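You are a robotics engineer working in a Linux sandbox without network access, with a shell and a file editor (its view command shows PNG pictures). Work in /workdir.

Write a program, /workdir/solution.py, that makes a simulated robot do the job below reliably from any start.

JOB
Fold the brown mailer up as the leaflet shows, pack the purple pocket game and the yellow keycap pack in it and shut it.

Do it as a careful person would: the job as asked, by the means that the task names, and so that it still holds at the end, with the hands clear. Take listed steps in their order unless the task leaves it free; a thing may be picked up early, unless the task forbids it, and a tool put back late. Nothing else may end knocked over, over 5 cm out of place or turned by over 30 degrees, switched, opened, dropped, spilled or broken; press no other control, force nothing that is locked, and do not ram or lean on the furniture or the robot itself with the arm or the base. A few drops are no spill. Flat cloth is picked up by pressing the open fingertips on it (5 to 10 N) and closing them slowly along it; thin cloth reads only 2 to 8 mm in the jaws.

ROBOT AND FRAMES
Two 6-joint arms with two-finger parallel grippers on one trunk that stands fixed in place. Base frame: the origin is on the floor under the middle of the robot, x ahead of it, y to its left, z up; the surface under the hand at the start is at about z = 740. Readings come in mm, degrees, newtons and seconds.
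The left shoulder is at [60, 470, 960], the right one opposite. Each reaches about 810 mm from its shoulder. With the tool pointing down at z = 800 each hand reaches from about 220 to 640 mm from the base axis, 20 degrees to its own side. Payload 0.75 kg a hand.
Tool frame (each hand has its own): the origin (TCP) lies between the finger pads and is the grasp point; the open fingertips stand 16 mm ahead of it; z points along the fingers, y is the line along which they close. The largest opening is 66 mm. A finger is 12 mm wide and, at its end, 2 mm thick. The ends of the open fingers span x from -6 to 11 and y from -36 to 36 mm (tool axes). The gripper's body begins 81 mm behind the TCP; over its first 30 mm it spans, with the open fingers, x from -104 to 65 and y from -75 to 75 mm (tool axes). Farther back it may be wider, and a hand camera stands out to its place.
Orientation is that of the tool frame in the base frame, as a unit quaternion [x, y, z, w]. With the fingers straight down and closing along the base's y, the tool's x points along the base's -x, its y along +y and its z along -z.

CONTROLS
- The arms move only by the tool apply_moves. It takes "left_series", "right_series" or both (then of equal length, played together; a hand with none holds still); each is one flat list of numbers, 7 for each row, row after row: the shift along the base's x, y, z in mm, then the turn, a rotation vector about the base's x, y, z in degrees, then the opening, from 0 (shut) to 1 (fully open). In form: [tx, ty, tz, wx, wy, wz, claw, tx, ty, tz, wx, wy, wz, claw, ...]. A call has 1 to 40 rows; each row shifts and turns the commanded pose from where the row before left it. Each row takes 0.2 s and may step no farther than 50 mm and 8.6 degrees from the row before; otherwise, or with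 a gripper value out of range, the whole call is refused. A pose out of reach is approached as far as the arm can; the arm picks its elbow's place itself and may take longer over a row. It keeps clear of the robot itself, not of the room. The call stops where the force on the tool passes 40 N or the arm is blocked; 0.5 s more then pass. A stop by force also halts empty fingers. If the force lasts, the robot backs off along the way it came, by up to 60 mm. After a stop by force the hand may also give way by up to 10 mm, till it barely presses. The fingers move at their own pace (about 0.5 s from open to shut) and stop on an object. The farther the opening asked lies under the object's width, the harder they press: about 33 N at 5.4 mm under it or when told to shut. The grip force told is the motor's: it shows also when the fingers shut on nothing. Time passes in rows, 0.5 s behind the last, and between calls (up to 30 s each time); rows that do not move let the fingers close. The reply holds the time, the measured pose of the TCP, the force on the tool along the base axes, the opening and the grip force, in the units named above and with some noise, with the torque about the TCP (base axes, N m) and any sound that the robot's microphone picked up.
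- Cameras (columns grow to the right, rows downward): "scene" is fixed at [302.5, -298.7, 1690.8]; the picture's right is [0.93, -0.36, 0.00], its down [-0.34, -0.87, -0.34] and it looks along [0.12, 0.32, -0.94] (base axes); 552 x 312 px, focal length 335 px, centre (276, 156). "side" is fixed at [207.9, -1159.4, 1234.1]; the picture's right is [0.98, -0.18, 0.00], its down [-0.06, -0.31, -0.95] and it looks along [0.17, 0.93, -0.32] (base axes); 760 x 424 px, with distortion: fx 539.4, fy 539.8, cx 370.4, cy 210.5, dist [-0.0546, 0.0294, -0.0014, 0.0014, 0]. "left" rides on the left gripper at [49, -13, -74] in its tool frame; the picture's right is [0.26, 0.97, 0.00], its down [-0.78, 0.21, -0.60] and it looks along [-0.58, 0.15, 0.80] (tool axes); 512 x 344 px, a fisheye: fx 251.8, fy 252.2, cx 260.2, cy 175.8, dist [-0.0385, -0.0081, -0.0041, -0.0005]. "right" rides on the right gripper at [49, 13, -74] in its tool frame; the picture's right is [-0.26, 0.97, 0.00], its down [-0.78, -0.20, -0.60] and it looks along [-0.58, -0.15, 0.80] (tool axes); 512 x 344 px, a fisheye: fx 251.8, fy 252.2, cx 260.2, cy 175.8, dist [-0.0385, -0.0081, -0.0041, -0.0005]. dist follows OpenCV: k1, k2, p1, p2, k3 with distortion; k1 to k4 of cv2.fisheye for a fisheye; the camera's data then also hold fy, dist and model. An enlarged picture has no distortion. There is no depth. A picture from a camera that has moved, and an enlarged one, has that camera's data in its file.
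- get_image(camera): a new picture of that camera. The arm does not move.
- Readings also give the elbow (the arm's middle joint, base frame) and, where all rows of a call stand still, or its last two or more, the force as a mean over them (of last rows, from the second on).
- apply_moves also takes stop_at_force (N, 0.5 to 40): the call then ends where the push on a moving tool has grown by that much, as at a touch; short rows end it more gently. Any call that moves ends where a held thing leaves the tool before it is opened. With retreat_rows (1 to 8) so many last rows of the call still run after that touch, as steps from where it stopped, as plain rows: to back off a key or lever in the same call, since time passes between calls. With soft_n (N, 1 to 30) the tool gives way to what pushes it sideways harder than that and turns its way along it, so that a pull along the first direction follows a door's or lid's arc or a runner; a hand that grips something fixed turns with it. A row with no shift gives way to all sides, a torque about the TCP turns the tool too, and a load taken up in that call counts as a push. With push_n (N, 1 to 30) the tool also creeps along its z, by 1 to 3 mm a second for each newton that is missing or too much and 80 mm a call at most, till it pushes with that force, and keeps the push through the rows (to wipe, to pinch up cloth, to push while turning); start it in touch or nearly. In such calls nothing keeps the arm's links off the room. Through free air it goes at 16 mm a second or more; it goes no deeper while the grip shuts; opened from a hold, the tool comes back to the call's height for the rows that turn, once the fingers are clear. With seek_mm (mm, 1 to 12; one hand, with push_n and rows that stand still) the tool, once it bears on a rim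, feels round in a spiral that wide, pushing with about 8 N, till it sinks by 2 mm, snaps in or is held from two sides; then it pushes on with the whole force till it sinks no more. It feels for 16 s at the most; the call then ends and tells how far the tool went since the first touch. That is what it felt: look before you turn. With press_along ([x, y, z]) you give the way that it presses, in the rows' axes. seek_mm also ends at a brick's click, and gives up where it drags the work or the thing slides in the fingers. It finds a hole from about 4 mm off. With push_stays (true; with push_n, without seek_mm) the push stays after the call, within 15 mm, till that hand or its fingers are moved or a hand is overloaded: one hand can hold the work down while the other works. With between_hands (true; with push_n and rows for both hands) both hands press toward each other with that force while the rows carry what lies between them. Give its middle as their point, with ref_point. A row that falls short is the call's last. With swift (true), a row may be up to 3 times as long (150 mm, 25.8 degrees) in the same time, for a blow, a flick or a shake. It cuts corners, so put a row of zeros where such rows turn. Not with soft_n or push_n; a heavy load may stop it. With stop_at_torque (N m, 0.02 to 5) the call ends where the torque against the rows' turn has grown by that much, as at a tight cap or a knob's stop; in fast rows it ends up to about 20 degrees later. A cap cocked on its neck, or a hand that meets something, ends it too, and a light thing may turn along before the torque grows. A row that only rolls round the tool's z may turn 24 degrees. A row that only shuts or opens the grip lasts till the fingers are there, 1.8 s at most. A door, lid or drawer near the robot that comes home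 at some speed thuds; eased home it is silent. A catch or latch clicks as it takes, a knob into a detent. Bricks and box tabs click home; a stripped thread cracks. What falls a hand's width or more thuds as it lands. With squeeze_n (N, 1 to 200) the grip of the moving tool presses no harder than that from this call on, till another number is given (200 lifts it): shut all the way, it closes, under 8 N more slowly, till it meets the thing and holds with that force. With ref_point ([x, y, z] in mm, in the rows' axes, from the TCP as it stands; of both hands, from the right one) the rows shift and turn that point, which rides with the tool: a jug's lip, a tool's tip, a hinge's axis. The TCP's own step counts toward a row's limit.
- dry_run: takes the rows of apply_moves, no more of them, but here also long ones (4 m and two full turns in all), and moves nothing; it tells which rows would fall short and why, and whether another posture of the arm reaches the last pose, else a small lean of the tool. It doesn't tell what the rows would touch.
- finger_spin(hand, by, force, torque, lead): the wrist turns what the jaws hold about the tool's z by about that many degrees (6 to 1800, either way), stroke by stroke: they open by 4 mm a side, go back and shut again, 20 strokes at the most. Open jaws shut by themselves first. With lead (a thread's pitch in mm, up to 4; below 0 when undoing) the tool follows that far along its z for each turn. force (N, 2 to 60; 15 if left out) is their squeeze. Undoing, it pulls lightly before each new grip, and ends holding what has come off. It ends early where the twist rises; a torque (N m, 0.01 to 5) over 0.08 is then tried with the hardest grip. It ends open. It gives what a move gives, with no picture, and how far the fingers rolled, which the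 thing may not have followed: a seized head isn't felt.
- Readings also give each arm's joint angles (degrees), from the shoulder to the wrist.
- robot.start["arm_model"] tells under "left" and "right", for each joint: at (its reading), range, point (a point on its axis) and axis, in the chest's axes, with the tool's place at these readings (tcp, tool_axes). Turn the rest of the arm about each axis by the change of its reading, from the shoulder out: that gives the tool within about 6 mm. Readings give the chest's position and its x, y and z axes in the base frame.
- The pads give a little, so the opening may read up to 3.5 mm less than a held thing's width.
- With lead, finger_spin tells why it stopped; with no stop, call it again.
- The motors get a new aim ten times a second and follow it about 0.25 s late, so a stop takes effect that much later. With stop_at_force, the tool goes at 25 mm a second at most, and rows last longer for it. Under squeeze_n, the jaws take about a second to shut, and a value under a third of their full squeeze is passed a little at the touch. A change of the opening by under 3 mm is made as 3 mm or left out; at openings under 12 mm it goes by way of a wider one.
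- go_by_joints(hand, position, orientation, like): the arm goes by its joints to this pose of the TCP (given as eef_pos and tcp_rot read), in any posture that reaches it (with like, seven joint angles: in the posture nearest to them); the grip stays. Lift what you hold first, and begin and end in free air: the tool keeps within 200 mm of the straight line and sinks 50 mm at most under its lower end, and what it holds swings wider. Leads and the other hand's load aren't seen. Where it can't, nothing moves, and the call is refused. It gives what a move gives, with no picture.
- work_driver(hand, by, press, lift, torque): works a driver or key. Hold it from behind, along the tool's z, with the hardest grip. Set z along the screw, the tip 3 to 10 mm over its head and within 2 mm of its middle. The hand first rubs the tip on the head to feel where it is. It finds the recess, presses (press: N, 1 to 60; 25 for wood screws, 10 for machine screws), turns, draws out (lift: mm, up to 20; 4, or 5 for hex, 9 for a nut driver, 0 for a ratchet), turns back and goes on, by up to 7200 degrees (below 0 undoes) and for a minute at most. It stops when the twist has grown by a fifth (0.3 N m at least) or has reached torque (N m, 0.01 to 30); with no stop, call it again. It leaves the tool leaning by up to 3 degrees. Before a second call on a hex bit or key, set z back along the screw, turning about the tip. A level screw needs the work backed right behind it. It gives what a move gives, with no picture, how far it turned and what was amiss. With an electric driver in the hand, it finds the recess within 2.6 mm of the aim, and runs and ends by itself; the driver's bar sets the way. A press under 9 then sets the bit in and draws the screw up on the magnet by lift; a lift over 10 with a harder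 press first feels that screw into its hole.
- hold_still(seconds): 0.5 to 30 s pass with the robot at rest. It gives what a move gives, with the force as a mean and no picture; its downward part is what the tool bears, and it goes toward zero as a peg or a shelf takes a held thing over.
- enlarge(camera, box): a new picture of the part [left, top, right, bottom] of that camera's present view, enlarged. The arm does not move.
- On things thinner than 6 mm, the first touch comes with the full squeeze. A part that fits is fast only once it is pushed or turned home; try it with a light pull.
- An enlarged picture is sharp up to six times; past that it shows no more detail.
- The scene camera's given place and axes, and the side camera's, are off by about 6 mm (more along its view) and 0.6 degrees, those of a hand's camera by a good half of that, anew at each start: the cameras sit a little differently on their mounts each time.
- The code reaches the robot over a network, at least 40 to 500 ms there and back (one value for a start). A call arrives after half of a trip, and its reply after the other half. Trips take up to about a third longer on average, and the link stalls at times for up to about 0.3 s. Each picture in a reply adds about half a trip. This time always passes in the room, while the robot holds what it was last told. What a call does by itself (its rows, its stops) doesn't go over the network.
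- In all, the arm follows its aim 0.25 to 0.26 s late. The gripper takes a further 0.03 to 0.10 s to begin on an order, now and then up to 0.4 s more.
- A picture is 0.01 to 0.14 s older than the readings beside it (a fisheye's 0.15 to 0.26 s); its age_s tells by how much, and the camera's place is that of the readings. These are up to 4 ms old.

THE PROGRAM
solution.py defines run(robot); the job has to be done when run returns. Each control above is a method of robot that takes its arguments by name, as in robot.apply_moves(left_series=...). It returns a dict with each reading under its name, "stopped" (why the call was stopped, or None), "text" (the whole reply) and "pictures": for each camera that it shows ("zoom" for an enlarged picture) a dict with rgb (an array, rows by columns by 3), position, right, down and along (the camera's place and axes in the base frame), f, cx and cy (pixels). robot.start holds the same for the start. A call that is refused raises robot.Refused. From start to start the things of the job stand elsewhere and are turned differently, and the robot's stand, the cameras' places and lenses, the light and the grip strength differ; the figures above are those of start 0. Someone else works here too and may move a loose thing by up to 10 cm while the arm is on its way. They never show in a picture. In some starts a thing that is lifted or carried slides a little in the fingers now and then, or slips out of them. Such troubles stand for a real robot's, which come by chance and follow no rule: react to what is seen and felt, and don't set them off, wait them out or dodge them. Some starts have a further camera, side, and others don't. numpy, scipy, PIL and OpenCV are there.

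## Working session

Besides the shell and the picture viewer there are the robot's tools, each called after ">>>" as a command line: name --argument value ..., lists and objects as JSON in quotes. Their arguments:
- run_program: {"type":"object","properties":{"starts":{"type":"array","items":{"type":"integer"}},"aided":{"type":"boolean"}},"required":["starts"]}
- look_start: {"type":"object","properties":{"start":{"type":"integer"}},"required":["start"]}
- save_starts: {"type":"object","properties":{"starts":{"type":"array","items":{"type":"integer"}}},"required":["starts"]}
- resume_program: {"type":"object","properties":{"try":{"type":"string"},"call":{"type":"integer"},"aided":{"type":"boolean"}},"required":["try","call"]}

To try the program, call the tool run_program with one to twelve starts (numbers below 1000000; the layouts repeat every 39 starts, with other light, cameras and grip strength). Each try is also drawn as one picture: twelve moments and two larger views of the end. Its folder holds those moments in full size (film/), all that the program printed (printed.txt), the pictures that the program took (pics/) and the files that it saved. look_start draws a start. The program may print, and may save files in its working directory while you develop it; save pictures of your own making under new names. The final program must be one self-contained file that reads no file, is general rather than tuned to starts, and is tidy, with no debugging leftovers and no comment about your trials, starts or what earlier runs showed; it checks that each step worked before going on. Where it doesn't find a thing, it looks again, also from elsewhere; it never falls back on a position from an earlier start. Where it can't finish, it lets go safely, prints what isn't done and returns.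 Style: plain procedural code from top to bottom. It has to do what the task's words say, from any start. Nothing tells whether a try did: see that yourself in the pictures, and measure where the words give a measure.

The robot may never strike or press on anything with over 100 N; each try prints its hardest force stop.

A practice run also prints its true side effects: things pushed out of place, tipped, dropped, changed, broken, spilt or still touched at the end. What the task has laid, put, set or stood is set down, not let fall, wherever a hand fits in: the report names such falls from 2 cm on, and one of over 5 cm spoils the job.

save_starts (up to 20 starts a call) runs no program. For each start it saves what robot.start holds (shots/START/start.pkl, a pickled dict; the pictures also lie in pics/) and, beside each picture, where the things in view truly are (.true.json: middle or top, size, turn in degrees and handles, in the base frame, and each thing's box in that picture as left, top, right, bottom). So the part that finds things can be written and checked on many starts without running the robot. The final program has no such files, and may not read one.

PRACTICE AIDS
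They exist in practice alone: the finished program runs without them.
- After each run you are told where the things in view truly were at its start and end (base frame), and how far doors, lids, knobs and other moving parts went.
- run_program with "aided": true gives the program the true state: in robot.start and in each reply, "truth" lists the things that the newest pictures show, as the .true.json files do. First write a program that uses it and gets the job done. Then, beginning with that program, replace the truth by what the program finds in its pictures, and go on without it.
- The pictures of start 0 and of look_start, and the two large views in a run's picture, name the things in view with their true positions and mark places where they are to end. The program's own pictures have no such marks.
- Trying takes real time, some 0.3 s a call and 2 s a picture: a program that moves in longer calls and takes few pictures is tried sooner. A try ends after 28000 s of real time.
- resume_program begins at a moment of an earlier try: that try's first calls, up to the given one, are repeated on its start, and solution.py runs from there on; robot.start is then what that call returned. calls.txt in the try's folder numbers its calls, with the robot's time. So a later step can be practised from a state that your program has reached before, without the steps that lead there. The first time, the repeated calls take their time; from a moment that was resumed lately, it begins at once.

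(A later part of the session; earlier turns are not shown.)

```bash
cd /workdir; ls -la . dev runs; cat dev/p1_model.py
```

```text
.:
total 64
drwxr-xr-x  8 agent agent  4096 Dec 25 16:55 .
drwxr-xr-x 22 root  root   4096 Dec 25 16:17 ..
drwxr-xr-x  2 agent agent  4096 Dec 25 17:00 __pycache__
drwxr-xr-x  2 agent agent  4096 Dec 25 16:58 dev
drwxr-xr-x  2 agent agent  4096 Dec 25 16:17 pics
drwxr-xr-x 12 agent agent  4096 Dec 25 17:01 runs
drwxr-xr-x 41 agent agent  4096 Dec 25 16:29 shots
-rw-r--r--  1 agent agent 25367 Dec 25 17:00 solution.py
drwxr-xr-x  3 agent agent  4096 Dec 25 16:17 start0

dev:
total 1392
drwxr-xr-x 2 agent agent    4096 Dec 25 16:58 .
drwxr-xr-x 8 agent agent    4096 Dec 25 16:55 ..
-rw-r--r-- 1 agent agent    2600 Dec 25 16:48 cal1.py
-rw-r--r-- 1 agent agent    2470 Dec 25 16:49 cal2.py
-rw-r--r-- 1 agent agent    1290 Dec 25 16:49 cal3.py
-rw-r--r-- 1 agent agent    1169 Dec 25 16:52 cal4.py
-rw-r--r-- 1 agent agent    1040 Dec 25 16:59 cal5.py
-rw-r--r-- 1 agent agent     721 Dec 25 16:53 cal6.py
-rw-r--r-- 1 agent agent    2001 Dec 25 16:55 dbg.py
-rw-r--r-- 1 agent agent    1143 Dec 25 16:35 e1.py
-rw-r--r-- 1 agent agent    1840 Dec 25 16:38 e2.py
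-rw-r--r-- 1 agent agent    1225 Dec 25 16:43 e3.py
-rw-r--r-- 1 agent agent     901 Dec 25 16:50 e4.py
-rw-r--r-- 1 agent agent    1996 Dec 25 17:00 e5.py
-rw-r--r-- 1 agent agent   52459 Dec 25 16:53 fr.pkl
-rw-r--r-- 1 agent agent    1006 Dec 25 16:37 geo.py
-rw-r--r-- 1 agent agent    3184 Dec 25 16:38 lib0.py
-rw-r--r-- 1 agent agent   75791 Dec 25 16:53 m.png
-rwxr-xr-x 1 agent agent     110 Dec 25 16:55 mk.sh
-rw-r--r-- 1 agent agent     755 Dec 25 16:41 mont.py
-rw-r--r-- 1 agent agent    1631 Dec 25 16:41 outl.py
-rw-r--r-- 1 agent agent    6147 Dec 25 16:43 p1_model.py
-rw-r--r-- 1 agent agent    8031 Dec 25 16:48 p2_vision.py
-rw-r--r-- 1 agent agent    7192 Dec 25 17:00 p3_arm.py
-rw-r--r-- 1 agent agent 1179827 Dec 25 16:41 rect.png
-rw-r--r-- 1 agent agent     694 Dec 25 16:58 t.py
-rw-r--r-- 1 agent agent     473 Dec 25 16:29 tab.py

runs:
total 48
drwxr-xr-x 12 agent agent 4096 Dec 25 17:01 .
drwxr-xr-x  8 agent agent 4096 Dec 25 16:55 ..
drwxr-xr-x  4 agent agent 4096 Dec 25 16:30 003_start10
drwxr-xr-x  4 agent agent 4096 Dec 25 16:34 004_start10
drwxr-xr-x  4 agent agent 4096 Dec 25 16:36 005_start10
drwxr-xr-x  4 agent agent 4096 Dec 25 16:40 006_start20
drwxr-xr-x  4 agent agent 4096 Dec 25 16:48 007_start20
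drwxr-xr-x  4 agent agent 4096 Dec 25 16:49 007_start37
drwxr-xr-x  4 agent agent 4096 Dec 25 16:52 008_start10
drwxr-xr-x  4 agent agent 4096 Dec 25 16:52 008_start20
drwxr-xr-x  4 agent agent 4096 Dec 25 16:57 009_start20
drwxr-xr-x  4 agent agent 4096 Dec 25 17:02 010_start20
import numpy as np
import cv2
from scipy.spatial.transform import Rotation as Rot

TABLE = 740.0
CARD = 3.0
HANDS = ("left", "right")
SIDE = {"left": 1, "right": -1}


# ---------------------------------------------------------------- geometry

def rx(degrees):
    return Rot.from_euler("x", degrees, degrees=True).as_matrix()


def ry(degrees):
    return Rot.from_euler("y", degrees, degrees=True).as_matrix()


def rz(degrees):
    return Rot.from_euler("z", degrees, degrees=True).as_matrix()


def turn(vector):
    """Rotation matrix of a rotation vector in degrees."""
    return cv2.Rodrigues(np.radians(np.asarray(vector, float)))[0]


def turn_vector(matrix):
    return np.degrees(Rot.from_matrix(matrix).as_rotvec())


def frame(position=(0, 0, 0), rotation=np.eye(3)):
    pose = np.eye(4)
    pose[:3, :3] = rotation
    pose[:3, 3] = position
    return pose


def hinge(point, axis, degrees):
    rotation = turn(np.asarray(axis, float) * degrees)
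    return frame(point - rotation @ point, rotation)


def carry(pose, points):
    return np.asarray(points, float) @ pose[:3, :3].T + pose[:3, 3]


def inverse(pose):
    return frame(-pose[:3, :3].T @ pose[:3, 3], pose[:3, :3].T)


def on_table(place):
    """Frame of a thing that lies on the table at (x, y, yaw)."""
    return frame((place[0], place[1], TABLE), rz(place[2]))


# ---------------------------------------------------------------- the mailer's die-cut
# Mailer frame: u runs from the front wall to the lid, v to the left, z up from the table.

def make_panels():
    """Name -> (parent, point on the crease, axis of folding, outline in the flat blank)."""
    def both(half):
        return half + [(u, -v) for u, v in half[::-1]]

    def fore_aft(half):
        return half + [(-u, v) for u, v in half[::-1]]

    listed = [
        ("base", None, (0, 0), (1, 0), both([(52.5, 83.2), (-52.5, 83.2)])),
        ("front", "base", (-52.5, 0), (-1, 0),
         both([(-52.5, 80), (-109.5, 80), (-109.5, 10.5), (-103.5, 8.5), (-99.5, 3)])),
        ("back", "base", (52.5, 0), (1, 0), both([(109.5, 80), (52.5, 80)])),
        ("lid", "back", (109.5, 0), (1, 0), both([(211.2, 72.5), (109.5, 72.5)])),
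        ("flap", "lid", (211.2, 0), (1, 0),
         both([(261.7, 45), (260, 53.3), (254.3, 61.7), (247.5, 65.8), (241, 67.2), (211.2, 67.2)])),
    ]
    ear = [(107, 80), (105.6, 103.2), (91.5, 127.7), (60, 127.7), (55.3, 123.3), (55.3, 80)]
    for hand, s in SIDE.items():
        for name, parent, crease, outline in (
            ("front ear", "front", 80, [(-u, v) for u, v in ear]),
            ("back ear", "back", 80, ear),
            ("outer", "base", 83.2, fore_aft([(52.5, 83.2), (54, 89), (54, 140.3)])),
            ("top", hand + " outer", 140.3, fore_aft([(49.7, 140.3), (49.4, 147.1)])),
            ("inner", hand + " top", 147.1,
             fore_aft([(49.4, 147.1), (46.4, 201.7), (38.3, 201.7), (35.5, 204.5), (19.5, 204.5), (16.5, 201.7)])),
            ("wing", "lid", 72.3,
             [(204.5, 72.3), (187.7, 119.5), (155.6, 119.5), (143, 112.4), (131.6, 104), (122.3, 94.8),
              (115.7, 85.3), (112, 76), (111.7, 72.3)]),
        ):
            listed.append((hand + " " + name, parent, (0, s * crease), (0, s), [(u, s * v) for u, v in outline]))
    return {name: (parent, np.array([*point, CARD / 2]), np.cross([*away, 0], [0, 0, 1.0]), np.array(outline, float))
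            for name, parent, point, away, outline in listed}


PANELS = make_panels()
SLOTS = [np.array([(u + du, v + dv) for du, dv in ((11, 2.3), (11, -2.3), (-11, -2.3), (-11, 2.3))])
         for u in (27.5, -27.5) for v in (76.6, -76.6)]


def panel_frames(folds):
    """Where each panel lies in the mailer frame, given the creases' angles."""
    frames = {}
    for name, (parent, point, axis, _) in PANELS.items():
        frames[name] = frames[parent] @ hinge(point, axis, folds.get(name, 0.0)) if parent else np.eye(4)
    return frames


def rim_samples(outline, low, high, spacing):
    """Points along both rims of a plate, each with the direction of its edge."""
    points, tangents = [], []
    for a, b in zip(outline, np.roll(outline, -1, 0)):
        length = np.linalg.norm(b - a)
        count = int(round(length / spacing))
        for k in range(count):
            for z in (low, high):
                points.append([*(a + (b - a) * (k + 0.5) / count), z])
                tangents.append([*((b - a) / length), 0])
    return np.array(points), np.array(tangents)


RIMS = {name: rim_samples(panel[3], 0, CARD, 5.0) for name, panel in PANELS.items()}


# ---------------------------------------------------------------- cameras

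def camera_frame(picture):
    axes = np.column_stack([picture["right"], picture["down"], picture["along"]])
    left, _, right = np.linalg.svd(axes)
    return frame(picture["position"], left @ right)


def pixels(picture, local):
    """Pixels of points that are given in the camera's own frame."""
    x, y, z = np.moveaxis(np.asarray(local, float), -1, 0)
    k = picture.get("dist")
    if picture.get("model") == "fisheye":
        radius = np.hypot(x, y) + 1e-9
        angle = np.minimum(np.arctan2(radius, z), 1.45)
        t = angle ** 2
        scale = angle * (1 + t * (k[0] + t * (k[1] + t * (k[2] + t * k[3])))) / radius
        a, b = x * scale, y * scale
    else:
        z = np.maximum(z, 1.0)
        a, b = x / z, y / z
        if k is not None:
            t = np.minimum(a * a + b * b, 2.0)
            scale = 1 + t * (k[0] + t * (k[1] + t * k[4]))
            a, b = (a * scale + 2 * k[2] * a * b + k[3] * (t + 2 * a * a),
                    b * scale + k[2] * (t + 2 * b * b) + 2 * k[3] * a * b)
    return np.stack([a * picture["f"] + picture["cx"], b * picture.get("fy", picture["f"]) + picture["cy"]], -1)


def sample(image, places):
    places = np.clip(places, -9, 9999).astype(np.float32)
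    return cv2.remap(image, places[..., 0], places[..., 1], cv2.INTER_LINEAR)


def tint(rgb):
    """Above zero on card, below zero on the green table, about zero on the grey robot."""
    rgb = rgb.astype(np.float32)
    return (rgb[..., 0] - rgb[..., 1]) / (rgb.sum(-1) + 30)
```

```bash
cd /workdir; cat dev/p2_vision.py; cat dev/p3_arm.py; cat dev/dbg.py; cat dev/e5.py; cat dev/mk.sh mk.sh 2>/dev/null; cat dev/mont.py
```

```text
# ---------------------------------------------------------------- finding the mailer in pictures

def prepare(picture, camera):
    """A picture with its camera's frame and the colour channel that tells card from table."""
    rgb = cv2.GaussianBlur(picture["rgb"].astype(np.float32), (0, 0), 0.8)
    return {"picture": picture, "camera": camera, "rgb": rgb, "tint": tint(rgb)}


def silhouette(view, to_camera, folds):
    """Mask of the mailer as the camera would see it, at twice the picture's size."""
    height, width = view["tint"].shape
    mask = np.zeros((2 * height, 2 * width), np.uint8)
    for name, pose in panel_frames(folds).items():
        outline = PANELS[name][3]
        steps = np.linspace(0, 1, 6, endpoint=False)[None, :, None]
        dense = (outline[:, None] + (np.roll(outline, -1, 0) - outline)[:, None] * steps).reshape(-1, 2)
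        for z in (0, CARD / 2, CARD):
            local = carry(to_camera @ pose, np.column_stack([dense, np.full(len(dense), z)]))
            corners = np.clip(pixels(view["picture"], local), -5000, 5000) * 2 + 0.5
            cv2.fillPoly(mask, [np.round(corners * 8).astype(np.int32)], 1, shift=3)
    if all(abs(angle) < 20 for name, angle in folds.items() if "outer" in name):
        for slot in SLOTS:
            hole = np.ones_like(mask)
            for z in (0, CARD):
                local = carry(to_camera, np.column_stack([slot, np.full(4, z)]))
                corners = np.clip(pixels(view["picture"], local), -5000, 5000) * 2 + 0.5
                hole &= cv2.fillPoly(np.zeros_like(mask), [np.round(corners * 8).astype(np.int32)], 1, shift=3)
    return mask


def outline_matches(view, to_camera, folds, reach):
    """Pairs points of the model's silhouette with the card-to-table edges near them."""
    picture = view["picture"]
    height, width = view["tint"].shape
    mask = silhouette(view, to_camera, folds)
    names, points, spots, normals = [], [], [], []
    for name, pose in panel_frames(folds).items():
        rim, tangent = RIMS[name]
        local = carry(to_camera @ pose, rim)
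        spot = pixels(picture, local)
        along = pixels(picture, carry(to_camera @ pose, rim + tangent)) - spot
        normal = along[:, ::-1] * [1, -1] / (np.linalg.norm(along, axis=1, keepdims=True) + 1e-9)
        covered = [sample(mask, ((spot + normal * d) * 2 + 0.5)[None])[0] > 0 for d in (1.0, 3.0, -1.0, -3.0)]
        outward, inward = ~(covered[0] | covered[1]), ~(covered[2] | covered[3])
        normal[inward] *= -1
        keep = (outward != inward) & (local[:, 2] > 15)
        keep &= (spot > 3).all(1) & (spot < [width - 4, height - 4]).all(1)
        other = (spot.reshape(-1, 2, 2)[:, ::-1].reshape(-1, 2) - spot)
        keep &= (other * normal).sum(1) <= 0
        names += [name] * int(keep.sum())
        points.append(rim[keep]), spots.append(spot[keep]), normals.append(normal[keep])
    names, points, spots, normals = np.array(names), np.vstack(points), np.vstack(spots), np.vstack(normals)
    if not len(points):
        return names, points, spots, normals, 0
    steps = np.arange(-reach - 3, reach + 3.01, 0.5)
    line = sample(view["tint"], spots[:, None] + normals[:, None] * steps[None, :, None])
    inside, outside = line[:, :-12], line[:, 12:]
    middle, span = view.get("levels", (0.0, 0.16))
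    clear = np.minimum(inside - middle, middle - outside) > 0.22 * span
    half = (inside + outside) / 2
    before, after = line[:, 6:-6] - half, line[:, 7:-5] - half
    crossing = clear & (before >= 0) & (after < 0)
    offsets = steps[6:-6] + 0.5 * before / np.where(crossing, before - after, 1)
    best = np.where(crossing, np.abs(offsets), np.inf).argmin(1)
    rows = np.arange(len(best))
    found = crossing[rows, best]
    targets = spots + normals * offsets[rows, best][:, None]
    return names[found], points[found], targets[found], normals[found], len(found)


def learn_levels(view, to_camera, folds):
    """Tint halfway between card and table in this picture, and the step between them."""
    mask = silhouette(view, to_camera, folds)[::2, ::2]
    near = cv2.dilate(mask, np.ones((41, 41), np.uint8)) > 0
    values = view["tint"][near & (view["rgb"].sum(-1) > 150)]
    if len(values) > 200:
        low, high = np.percentile(values, [8, 88])
        view["levels"] = ((low + high) / 2, max(high - low, 0.09))


def fit_outline(views, pose_of, folds_of, guess, spread, reaches):
    """Least squares of the silhouettes in all views; pose_of(x, k) takes the mailer into camera k."""
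    guess, spread = np.array(guess, float), np.array(spread, float)
    x = guess.copy()
    for k, view in enumerate(views):
        learn_levels(view, pose_of(x, k), folds_of(x))
    for reach in reaches:
        matches = [outline_matches(view, pose_of(x, k), folds_of(x), reach) for k, view in enumerate(views)]

        def misses(y):
            frames = panel_frames(folds_of(y))
            parts = [np.zeros(0)]
            for k, (names, points, targets, normals, _) in enumerate(matches):
                local, to_camera = np.zeros_like(points), pose_of(y, k)
                for name in set(names):
                    local[names == name] = carry(to_camera @ frames[name], points[names == name])
                parts.append(((pixels(views[k]["picture"], local) - targets) * normals).sum(1))
            return np.concatenate(parts)

        miss = misses(x)
        slope = np.column_stack([(misses(x + step) - miss) / 0.02 for step in 0.02 * np.eye(len(x))])
        move, scale = np.zeros(len(x)), max(0.8, reach / 4)
        for _ in range(6):
            weight = 1 / (1 + ((miss + slope @ move) / scale) ** 2) ** 2 / (2 * scale) ** 2
            normal = slope.T @ (slope * weight[:, None]) + np.diag(spread ** -2)
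            move = -np.linalg.solve(normal, slope.T @ (weight * miss) + (x - guess) / spread ** 2)
        x = x + move
    close = np.abs(misses(x)) < 1.2
    names = np.concatenate([m[0] for m in matches]).astype(str)
    return {"x": x, "error": np.sqrt(np.diag(np.linalg.inv(normal))), "information": normal,
            "hits": int(close.sum()), "tried": sum(m[4] for m in matches), "names": names[close],
            "rms": float(np.sqrt(np.mean(misses(x)[close] ** 2))) if close.any() else 9.0}


def top_view(view, centre, half, cell, height):
    """The picture laid out on a level plane: rows along x, columns along y."""
    steps = np.arange(-half, half + cell / 2, cell)
    xs, ys = np.meshgrid(centre[0] + steps, centre[1] + steps, indexing="ij")
    local = carry(inverse(view["camera"]), np.stack([xs, ys, np.full_like(xs, height)], -1))
    spots = pixels(view["picture"], local)
    spots[local[..., 2] < 0.3 * np.linalg.norm(local, axis=-1)] = -9
    return sample(view["rgb"], spots)


def search_blank(view, centre, slack, yaws):
    """Best (x, y, yaw) of the flat blank by its colour, and how much of it was seen (0 to 1)."""
    cell, size = 4.0, 70
    top = top_view(view, centre, slack + size * cell, cell, TABLE + CARD)
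    shade = tint(top)
    bright = top.sum(-1) > 120
    middle = np.mean(np.percentile(shade[bright], [15, 92])) if bright.sum() > 100 else 0.0
    votes = (np.clip((shade - middle) / 0.04, -1, 1) * bright).astype(np.float32)
    best = (-np.inf, None)
    for yaw in yaws:
        shape = np.zeros((2 * size + 1,) * 2, np.uint8)
        for panel in PANELS.values():
            corners = (panel[3] @ rz(yaw)[:2, :2].T / cell + size)[:, ::-1]
            cv2.fillPoly(shape, [np.round(corners * 8).astype(np.int32)], 1, shift=3)
        stencil = 2.0 * shape - cv2.dilate(shape, np.ones((11, 11), np.uint8))
        scores = cv2.matchTemplate(votes, stencil.astype(np.float32), cv2.TM_CCORR) / np.abs(stencil).sum()
        row, column = np.unravel_index(scores.argmax(), scores.shape)
        if scores[row, column] > best[0]:
            place = (centre[0] - slack + row * cell, centre[1] - slack + column * cell, yaw)
            best = (float(scores[row, column]), np.array(place, float))
    return best[1], best[0]


# ---------------------------------------------------------------- the arms
# A hand's pose is that of its fingertips; "true" joint angles are the readings plus their offsets.

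JOINTS = [0, 1, 3, 4, 5, 6]
FRICTION = np.array([0.22, 1.0, 0.55, 0.27, 0.33, 0.28])    # degrees by which a joint trails its aim
STIFFNESS = np.array([43, 265, 227, 78, 37, 10.4])          # N m per radian
TIP = frame((0, 0, 16))
DOWN = np.diag([-1.0, 1.0, -1.0])
WIDEST = 66.0


def new_state(robot):
    start = robot.start
    state = {"robot": robot, "reply": start, "start": start, "chain": {}, "slack": {}, "offset": {},
             "mount": {}, "opening": {}, "folds": {}}
    chest = frame(start["chest position"], np.array(start["chest axes"]).T)
    for hand in HANDS:
        model = start["arm_model"][hand]
        axes = np.array(model["axis"])[JOINTS]
        left, _, right = np.linalg.svd(np.array(model["tool_axes"]).T)
        state["chain"][hand] = {
            "at": np.array(model["at"])[JOINTS], "range": np.array(model["range"])[JOINTS],
            "points": carry(chest, np.array(model["point"])[JOINTS]),
            "axes": axes / np.linalg.norm(axes, axis=1, keepdims=True) @ chest[:3, :3].T,
            "tip": chest @ frame(model["tcp"], left @ right) @ TIP}
        state["slack"][hand] = np.zeros(6)
        state["offset"][hand] = np.zeros(6)
        state["mount"][hand] = np.zeros(6)
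        state["opening"][hand] = WIDEST
    return state


def forward(chain, angles):
    """Pose of the fingertips, and its change per radian of each joint."""
    pose, points, axes = np.eye(4), [], []
    for point, axis, angle in zip(chain["points"], chain["axes"], angles - chain["at"]):
        points.append(pose[:3, :3] @ point + pose[:3, 3])
        axes.append(pose[:3, :3] @ axis)
        pose = pose @ hinge(point, axis, angle)
    pose = pose @ chain["tip"]
    axes = np.array(axes)
    return pose, np.vstack([np.cross(axes, pose[:3, 3] - np.array(points)).T, axes.T])


def solve_joints(chain, goal, angles):
    """Joint angles for a pose; out of reach the hand leans rather than fall short."""
    weights = np.array([1, 1, 1, 60, 60, 60.0])
    low, high = chain["range"][:, 0] + 4, chain["range"][:, 1] - 4
    low[2] = 26
    angles = np.clip(angles, low, high)
    for _ in range(25):
        pose, jacobian = forward(chain, angles)
        miss = weights * np.r_[goal[:3, 3] - pose[:3, 3], cv2.Rodrigues(goal[:3, :3] @ pose[:3, :3].T)[0][:, 0]]
        slope = jacobian * weights[:, None]
        for _ in range(2):
            step = np.degrees(np.linalg.solve(slope.T @ slope + 4.0 * np.eye(6), slope.T @ miss))
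            slope[:, ((angles <= low) & (step < 0)) | ((angles >= high) & (step > 0))] = 0
        angles = np.clip(angles + step * min(1, 15 / (np.abs(step).max() + 1e-9)), low, high)
        if np.abs(step).max() < 0.01:
            break
    return angles


def read_joints(state, hand):
    return np.array(state["reply"][hand + "_joint angles"], float)[JOINTS]


def hand_pose(state, hand):
    """Where the fingertips truly are."""
    return forward(state["chain"][hand], read_joints(state, hand) + state["offset"][hand])[0]


def between(start, goal, count):
    spin = turn_vector(goal[:3, :3] @ start[:3, :3].T)
    return [frame(start[:3, 3] + (goal[:3, 3] - start[:3, 3]) * k / count, turn(spin * k / count) @ start[:3, :3])
            for k in range(1, count + 1)]


def rows_needed(start, goal, step):
    spin = np.linalg.norm(turn_vector(goal[:3, :3] @ start[:3, :3].T))
    return int(max(1, np.ceil(np.linalg.norm(goal[:3, 3] - start[:3, 3]) / step), np.ceil(spin / min(6, step / 2 + 1))))


def row(pose, opening=0.0, force=(0, 0, 0)):
    """A fingertip pose with the opening and the force that the tips are to put on what they touch."""
    return pose, opening, np.array(force, float)


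def plan_aims(state, hand, path):
    """Joint aims for the rows: each leads its joint by its friction and by the force wanted."""
    chain, offset = state["chain"][hand], state["offset"][hand]
    angles = read_joints(state, hand)
    lead = np.zeros(6)
    aims = [angles + state["slack"][hand]]
    for pose, _, force in path:
        wanted = solve_joints(chain, pose, angles + offset) - offset
        lead = np.clip(lead + 6 * (wanted - angles), -FRICTION, FRICTION)
        angles = wanted
        load = np.degrees(forward(chain, angles + offset)[1][:3].T @ force / 1000 / STIFFNESS)
        aims.append(wanted + lead + load)
    return aims + [aims[-1], aims[-1], angles + load], angles


def follow(state, paths, touching=(), **options):
    """Plays rows for one hand or both; a hand in touching may be held up by what it touches."""
    count = max(len(path) for path in paths.values())
    paths = {hand: list(path) + [path[-1]] * (count - len(path)) for hand, path in paths.items()}
    plans = {hand: plan_aims(state, hand, path) for hand, path in paths.items()}
    before = {hand: read_joints(state, hand) for hand in paths}
    tools = {hand: [forward(state["chain"][hand], aim)[0] @ inverse(TIP) for aim in plans[hand][0]] for hand in paths}
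    rows = {hand: [] for hand in paths}
    for k in range(count + 3):
        steps = {hand: np.r_[tool[k + 1][:3, 3] - tool[k][:3, 3],
                             turn_vector(tool[k + 1][:3, :3] @ tool[k][:3, :3].T)] for hand, tool in tools.items()}
        parts = int(max(max(np.linalg.norm(s[:3]) / 48, np.linalg.norm(s[3:]) / 8.3) for s in steps.values())) + 1
        for hand, step in steps.items():
            rows[hand] += [[*(step / parts), np.clip(paths[hand][min(k, count - 1)][1] / WIDEST, 0, 1)]] * parts
    for first in range(0, len(rows[hand]), 40):
        series = {hand + "_series": np.ravel(rows[hand][first:first + 40]).tolist() for hand in rows}
        state["reply"] = state["robot"].apply_moves(**series, **options)
        if state["reply"]["stopped"]:
            state["slack"] = {hand: np.zeros(6) for hand in HANDS}
            return False
    for hand, (aims, wanted) in plans.items():
        angles = read_joints(state, hand)
        state["slack"][hand] = aims[-1] - angles
        if hand not in touching and not paths[hand][-1][2].any():
            moved = np.abs(wanted - before[hand]) > 0.4
            state["slack"][hand] = np.clip((wanted - angles) * np.where(moved, 0.35, 0.8), -FRICTION, FRICTION)
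        state["opening"][hand] = paths[hand][-1][1]
    return True


def route(state, hand, stops, step):
    """Rows from where the hand is through the stops, step mm apart."""
    pose, path = hand_pose(state, hand), []
    for goal, opening, force in stops:
        path += [(between_pose, opening, force) for between_pose in between(pose, goal, rows_needed(pose, goal, step))]
        pose = goal
    return path


def move(state, step=30, touching=(), **stops):
    return follow(state, {hand: route(state, hand, way, step) for hand, way in stops.items()}, touching)


def press(state, **forces):
    """The hands stay where they are and push with these forces."""
    return follow(state, {hand: [row(hand_pose(state, hand), state["opening"][hand], force)]
                          for hand, force in forces.items()}, HANDS)


import pickle
OUT={}
def tdict(r):
    t=r['truth']; t=t if isinstance(t,list) else t['things']
    return {x['name'].replace('brown mailer ',''):x for x in t}
SHORT={'front wall':'F','back wall':'B','lid':'L','tuck flap':'T'}
for _h in('left','right'):
    for _n,_s in(('front ear','fe'),('back ear','be'),('outer wall','o'),('wall top','t'),('inner wall','i'),('lid wing','w')): SHORT[_h+' '+_n]=_h[0]+_s
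def angs(r):
    if 'truth' not in r: return ''
    T=tdict(r); m=T.get('brown mailer',{})
    return '[%d] %s %s t%s '%(len(T),np.array(m.get('centre',[0])).astype(int),m.get('yaw',-90)+90,m.get('tilt'))+' '.join('%s:%d'%(s,T[n]['now']) for n,s in SHORT.items() if n in T and abs(T[n]['now'])>0.6)
def trueplace(r):
    T=tdict(r); m=T['brown mailer']
    return np.array([*m['centre'][:2],m['yaw']+90.])
def rep(st,tag):
    Mi=inverse(on_table(st['place']))
    print(tag.ljust(8),*[h[0].upper()+str(carry(Mi,hand_pose(st,h)[:3,3]).round().astype(int))+'f'+str(np.round(st['reply'][h+'_force']).astype(int)) for h in HANDS],angs(st['reply']),'STOP '+st['reply']['stopped'][:60] if st['reply']['stopped'] else '')
def snap(st,tag,cam='scene',at=(0,0,30),half=220):
    if cam in HANDS:
        OUT[tag]=st['robot'].get_image(camera=cam)['pictures'][cam]; return
    c=st['start']['pictures'][cam]; loc=carry(inverse(camera_frame(c))@on_table(st['place']),at); u=pixels(c,loc); H,W=c['rgb'].shape[:2]
    w=half*c['f']/np.linalg.norm(loc); h=w*H/W; u=np.clip(u,[w,h],[W-w,H-h])
    OUT[tag]=st['robot'].enlarge(camera=cam,box=[int(u[0]-w),int(u[1]-h),int(u[0]+w),int(u[1]+h)])['pictures']['zoom']
def dump(): pickle.dump(OUT,open('out.pkl','wb'))
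def setup20(robot):
    st=new_state(robot); st['place']=np.array([316,-14.1,1.7])
    st['offset']={'left':np.array([-.2,.8,-1.1,-.2,2,-2.3]),'right':np.array([-1.3,.3,-.4,3.3,1.2,.3])}
    return st
def P(st,u,v,z,R=np.eye(3)): return on_table(st['place'])@frame((u,v,z),R@DOWN)
def wait(st,s): st['reply']=st['robot'].hold_still(seconds=s)
def run(robot):
    st=setup20(robot); p=lambda *a: P(st,*a)
    try:
        move(st,left=[row(p(0,420,260))],right=[row(p(0,-420,260))]); robot.get_image(camera='scene')
        RL=rx(-15); RR=rx(15)
        def B(u,v,z,R,w,F=(0,0,0),w2=None): return row(p(u,v,z,R)@frame((0,w/2,0)),w if w2 is None else w2,F)
        move(st,left=[row(p(0,50,40,RL))],right=[B(0,-209,40,RR,40)]); rep(st,'above')
        move(st,5,left=[row(p(0,50,12,RL))],right=[B(0,-209,12,RR,40)]); rep(st,'near')
        move(st,3,HANDS,left=[row(p(0,50,2,RL))],right=[B(0,-209,-1,RR,40)]); rep(st,'touch')
        press(st,left=(0,0,-15),right=(0,0,-4)); rep(st,'press')
        press(st,right=(0,0,0)); rep(st,'ease')
        H=hand_pose(st,'right')
        follow(st,{'right':[row(H,w) for w in (34,28,22,16,16)]},HANDS); rep(st,'shut')
        def arc(a0,a1,r0,r1,n,F=(0,0,0),R=RR,w=16): return [B(0,-83-r*np.cos(np.radians(a)),2+r*np.sin(np.radians(a)),R,w,F) for a,r in zip(np.linspace(a0,a1,n+1)[1:],np.linspace(r0,r1,n+1)[1:])]
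        follow(st,{'right':arc(0,5,119,119,5,(0,3,0))},HANDS); rep(st,'5')
        follow(st,{'right':arc(5,15,119,119,5,(0,3,0))},HANDS); rep(st,'15')
        snap(st,'a')
        follow(st,{'right':arc(15,30,119,119,6,(0,2,1))},HANDS); rep(st,'30')
        snap(st,'b')
        move(st,5,right=[B(0,-215,50,RR,0)]); rep(st,'off')
        move(st,8,right=[row(p(0,-215,5,rx(45)))]); rep(st,'low')
        def arc(a0,a1,r0,r1,n): return [row(p(0,-83-r*np.cos(np.radians(a)),2+r*np.sin(np.radians(a)),rx(45))) for a,r in zip(np.linspace(a0,a1,n+1)[1:],np.linspace(r0,r1,n+1)[1:])]
        follow(st,{'right':arc(2,10,130,90,8)+arc(10,45,90,50,8)}); rep(st,'45')
        follow(st,{'right':arc(45,10,50,60,6)}); rep(st,'back')
        follow(st,{'right':arc(10,90,60,45,12)}); rep(st,'90')
        snap(st,'c')
        move(st,8,right=[row(p(0,-160,20,rx(45)))]); rep(st,'back')
        wait(st,5); rep(st,'5s')
        wait(st,20); rep(st,'25s')
        snap(st,'d')
    finally: dump()
#!/bin/bash
cd /workdir; cat dev/p[0-9]_*.py dev/dbg.py "$@" > solution.py; python3 -m py_compile solution.py
import pickle,numpy as np,cv2,sys,glob
d=sorted(glob.glob('/workdir/runs/*'))[-1] if sys.argv[1]=='last' else glob.glob('/workdir/runs/%s_*'%sys.argv[1])[0]
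o=pickle.load(open(d+'/out.pkl','rb'))
nc=int(sys.argv[2]); w=int(sys.argv[3]); keys=sys.argv[4:] or [k for k in o if isinstance(o[k],dict) and 'rgb' in o[k]]
ims=[]
for k in keys:
    im=o[k]['rgb']; h=int(w*0.6); s=min(w/im.shape[1],h/im.shape[0]); im=cv2.resize(im,None,fx=s,fy=s,interpolation=cv2.INTER_AREA)
    c=np.zeros((h,w,3),np.uint8); c[:im.shape[0],:im.shape[1]]=im[:h,:w]
    cv2.putText(c,k,(4,16),0,0.55,(255,0,0),2); ims.append(c)
while len(ims)%nc: ims.append(0*ims[0])
cv2.imwrite('/workdir/dev/m.png',np.vstack([np.hstack(ims[i:i+nc]) for i in range(0,len(ims),nc)])[:,:,::-1])
```

```bash
cd /workdir; cat runs/010_start20/printed.txt; python3 dev/mont.py last 2 700; ls start0/pics runs/010_start20 runs/010_start20/film
```

```text
above    L[-4 55 34]f[ 1 -2  0] R[  -2 -189   44]f[0 2 0] [16] [316 -14 741] 2.0 t0  
near     L[ 0 51  9]f[ 1  0 -1] R[  -3 -193   17]f[-1 -1  0] [16] [316 -14 741] 2.0 t0  
touch    L[ 0 51  2]f[ 1 -1  0] R[   0 -190    5]f[-2 -1  0] [16] [316 -14 741] 2.0 t0  
press    L[-2 54  1]f[ 6 -9  9] R[   0 -191    5]f[1 1 2] [16] [315 -13 741] 2.0 t0  
ease     L[-2 54  2]f[ 6 -8 10] R[  -1 -190    4]f[1 3 2] [16] [315 -12 741] 2.0 t0  
shut     L[-3 54  1]f[ 5 -9 11] R[  -1 -191    4]f[1 1 0] [16] [314 -12 741] 2.0 t0  
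5        L[-3 54  1]f[ 5 -8 11] R[  -5 -190   12]f[-2 -2 -2] [16] [314 -12 741] 2.0 t0  
15       L[-3 55  2]f[ 5 -7 11] R[  -2 -185   35]f[4 3 0] [16] [314 -12 741] 2.0 t0  
30       L[-3 55  2]f[ 4 -6 10] R[  -2 -175   63]f[ 3  4 -2] [16] [314 -11 741] 2.0 t0  
off      L[-3 55  1]f[ 4 -6 10] R[  -2 -217   50]f[-4 -2 -2] [16] [314 -11 741] 2.0 t0  
low      L[-3 56  1]f[ 3 -6 10] R[   1 -216    7]f[-1  0 -1] [16] [314 -11 741] 2.0 t0  
45       L[-3 56  1]f[ 3 -4 11] R[   1 -118   35]f[-1  2  0] [16] [314 -11 741] 2.0 t0  
back     L[-3 56  2]f[ 2 -6 10] R[  -3 -143   12]f[-2 -1  0] [16] [313 -11 741] 2.0 t0  
90       L[-3 56  1]f[ 3 -4 10] R[  4 -82  46]f[ 0  2 -1] [16] [313 -11 741] 2.0 t0  
back     L[-3 56  1]f[ 1 -4 10] R[  -2 -161   21]f[ 0 -2  0] [16] [313 -10 741] 2.0 t0  
5s       L[-3 56  1]f[ 2 -3 11] R[  -1 -160   22]f[0 0 0] [16] [313 -10 741] 2.0 t0  
25s      L[-4 57  1]f[ 3 -2 11] R[   0 -160   22]f[0 0 0] [16] [313 -10 741] 2.0 t0  
runs/010_start20:
calls.txt
film
film.png
out.pkl
pics
printed.txt
solution.py

runs/010_start20/film:
00_0s.png
01_3s.png
02_10s.png
03_18s.png
04_24s.png
05_30s.png
06_30s.png
07_37s.png
08_44s.png
09_49s.png
10_70s.png
11_70s.png

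start0/pics:
000_left.json
000_left.png
000_right.json
000_right.png
000_scene.json
000_scene.png
000_side.json
000_side.png
```

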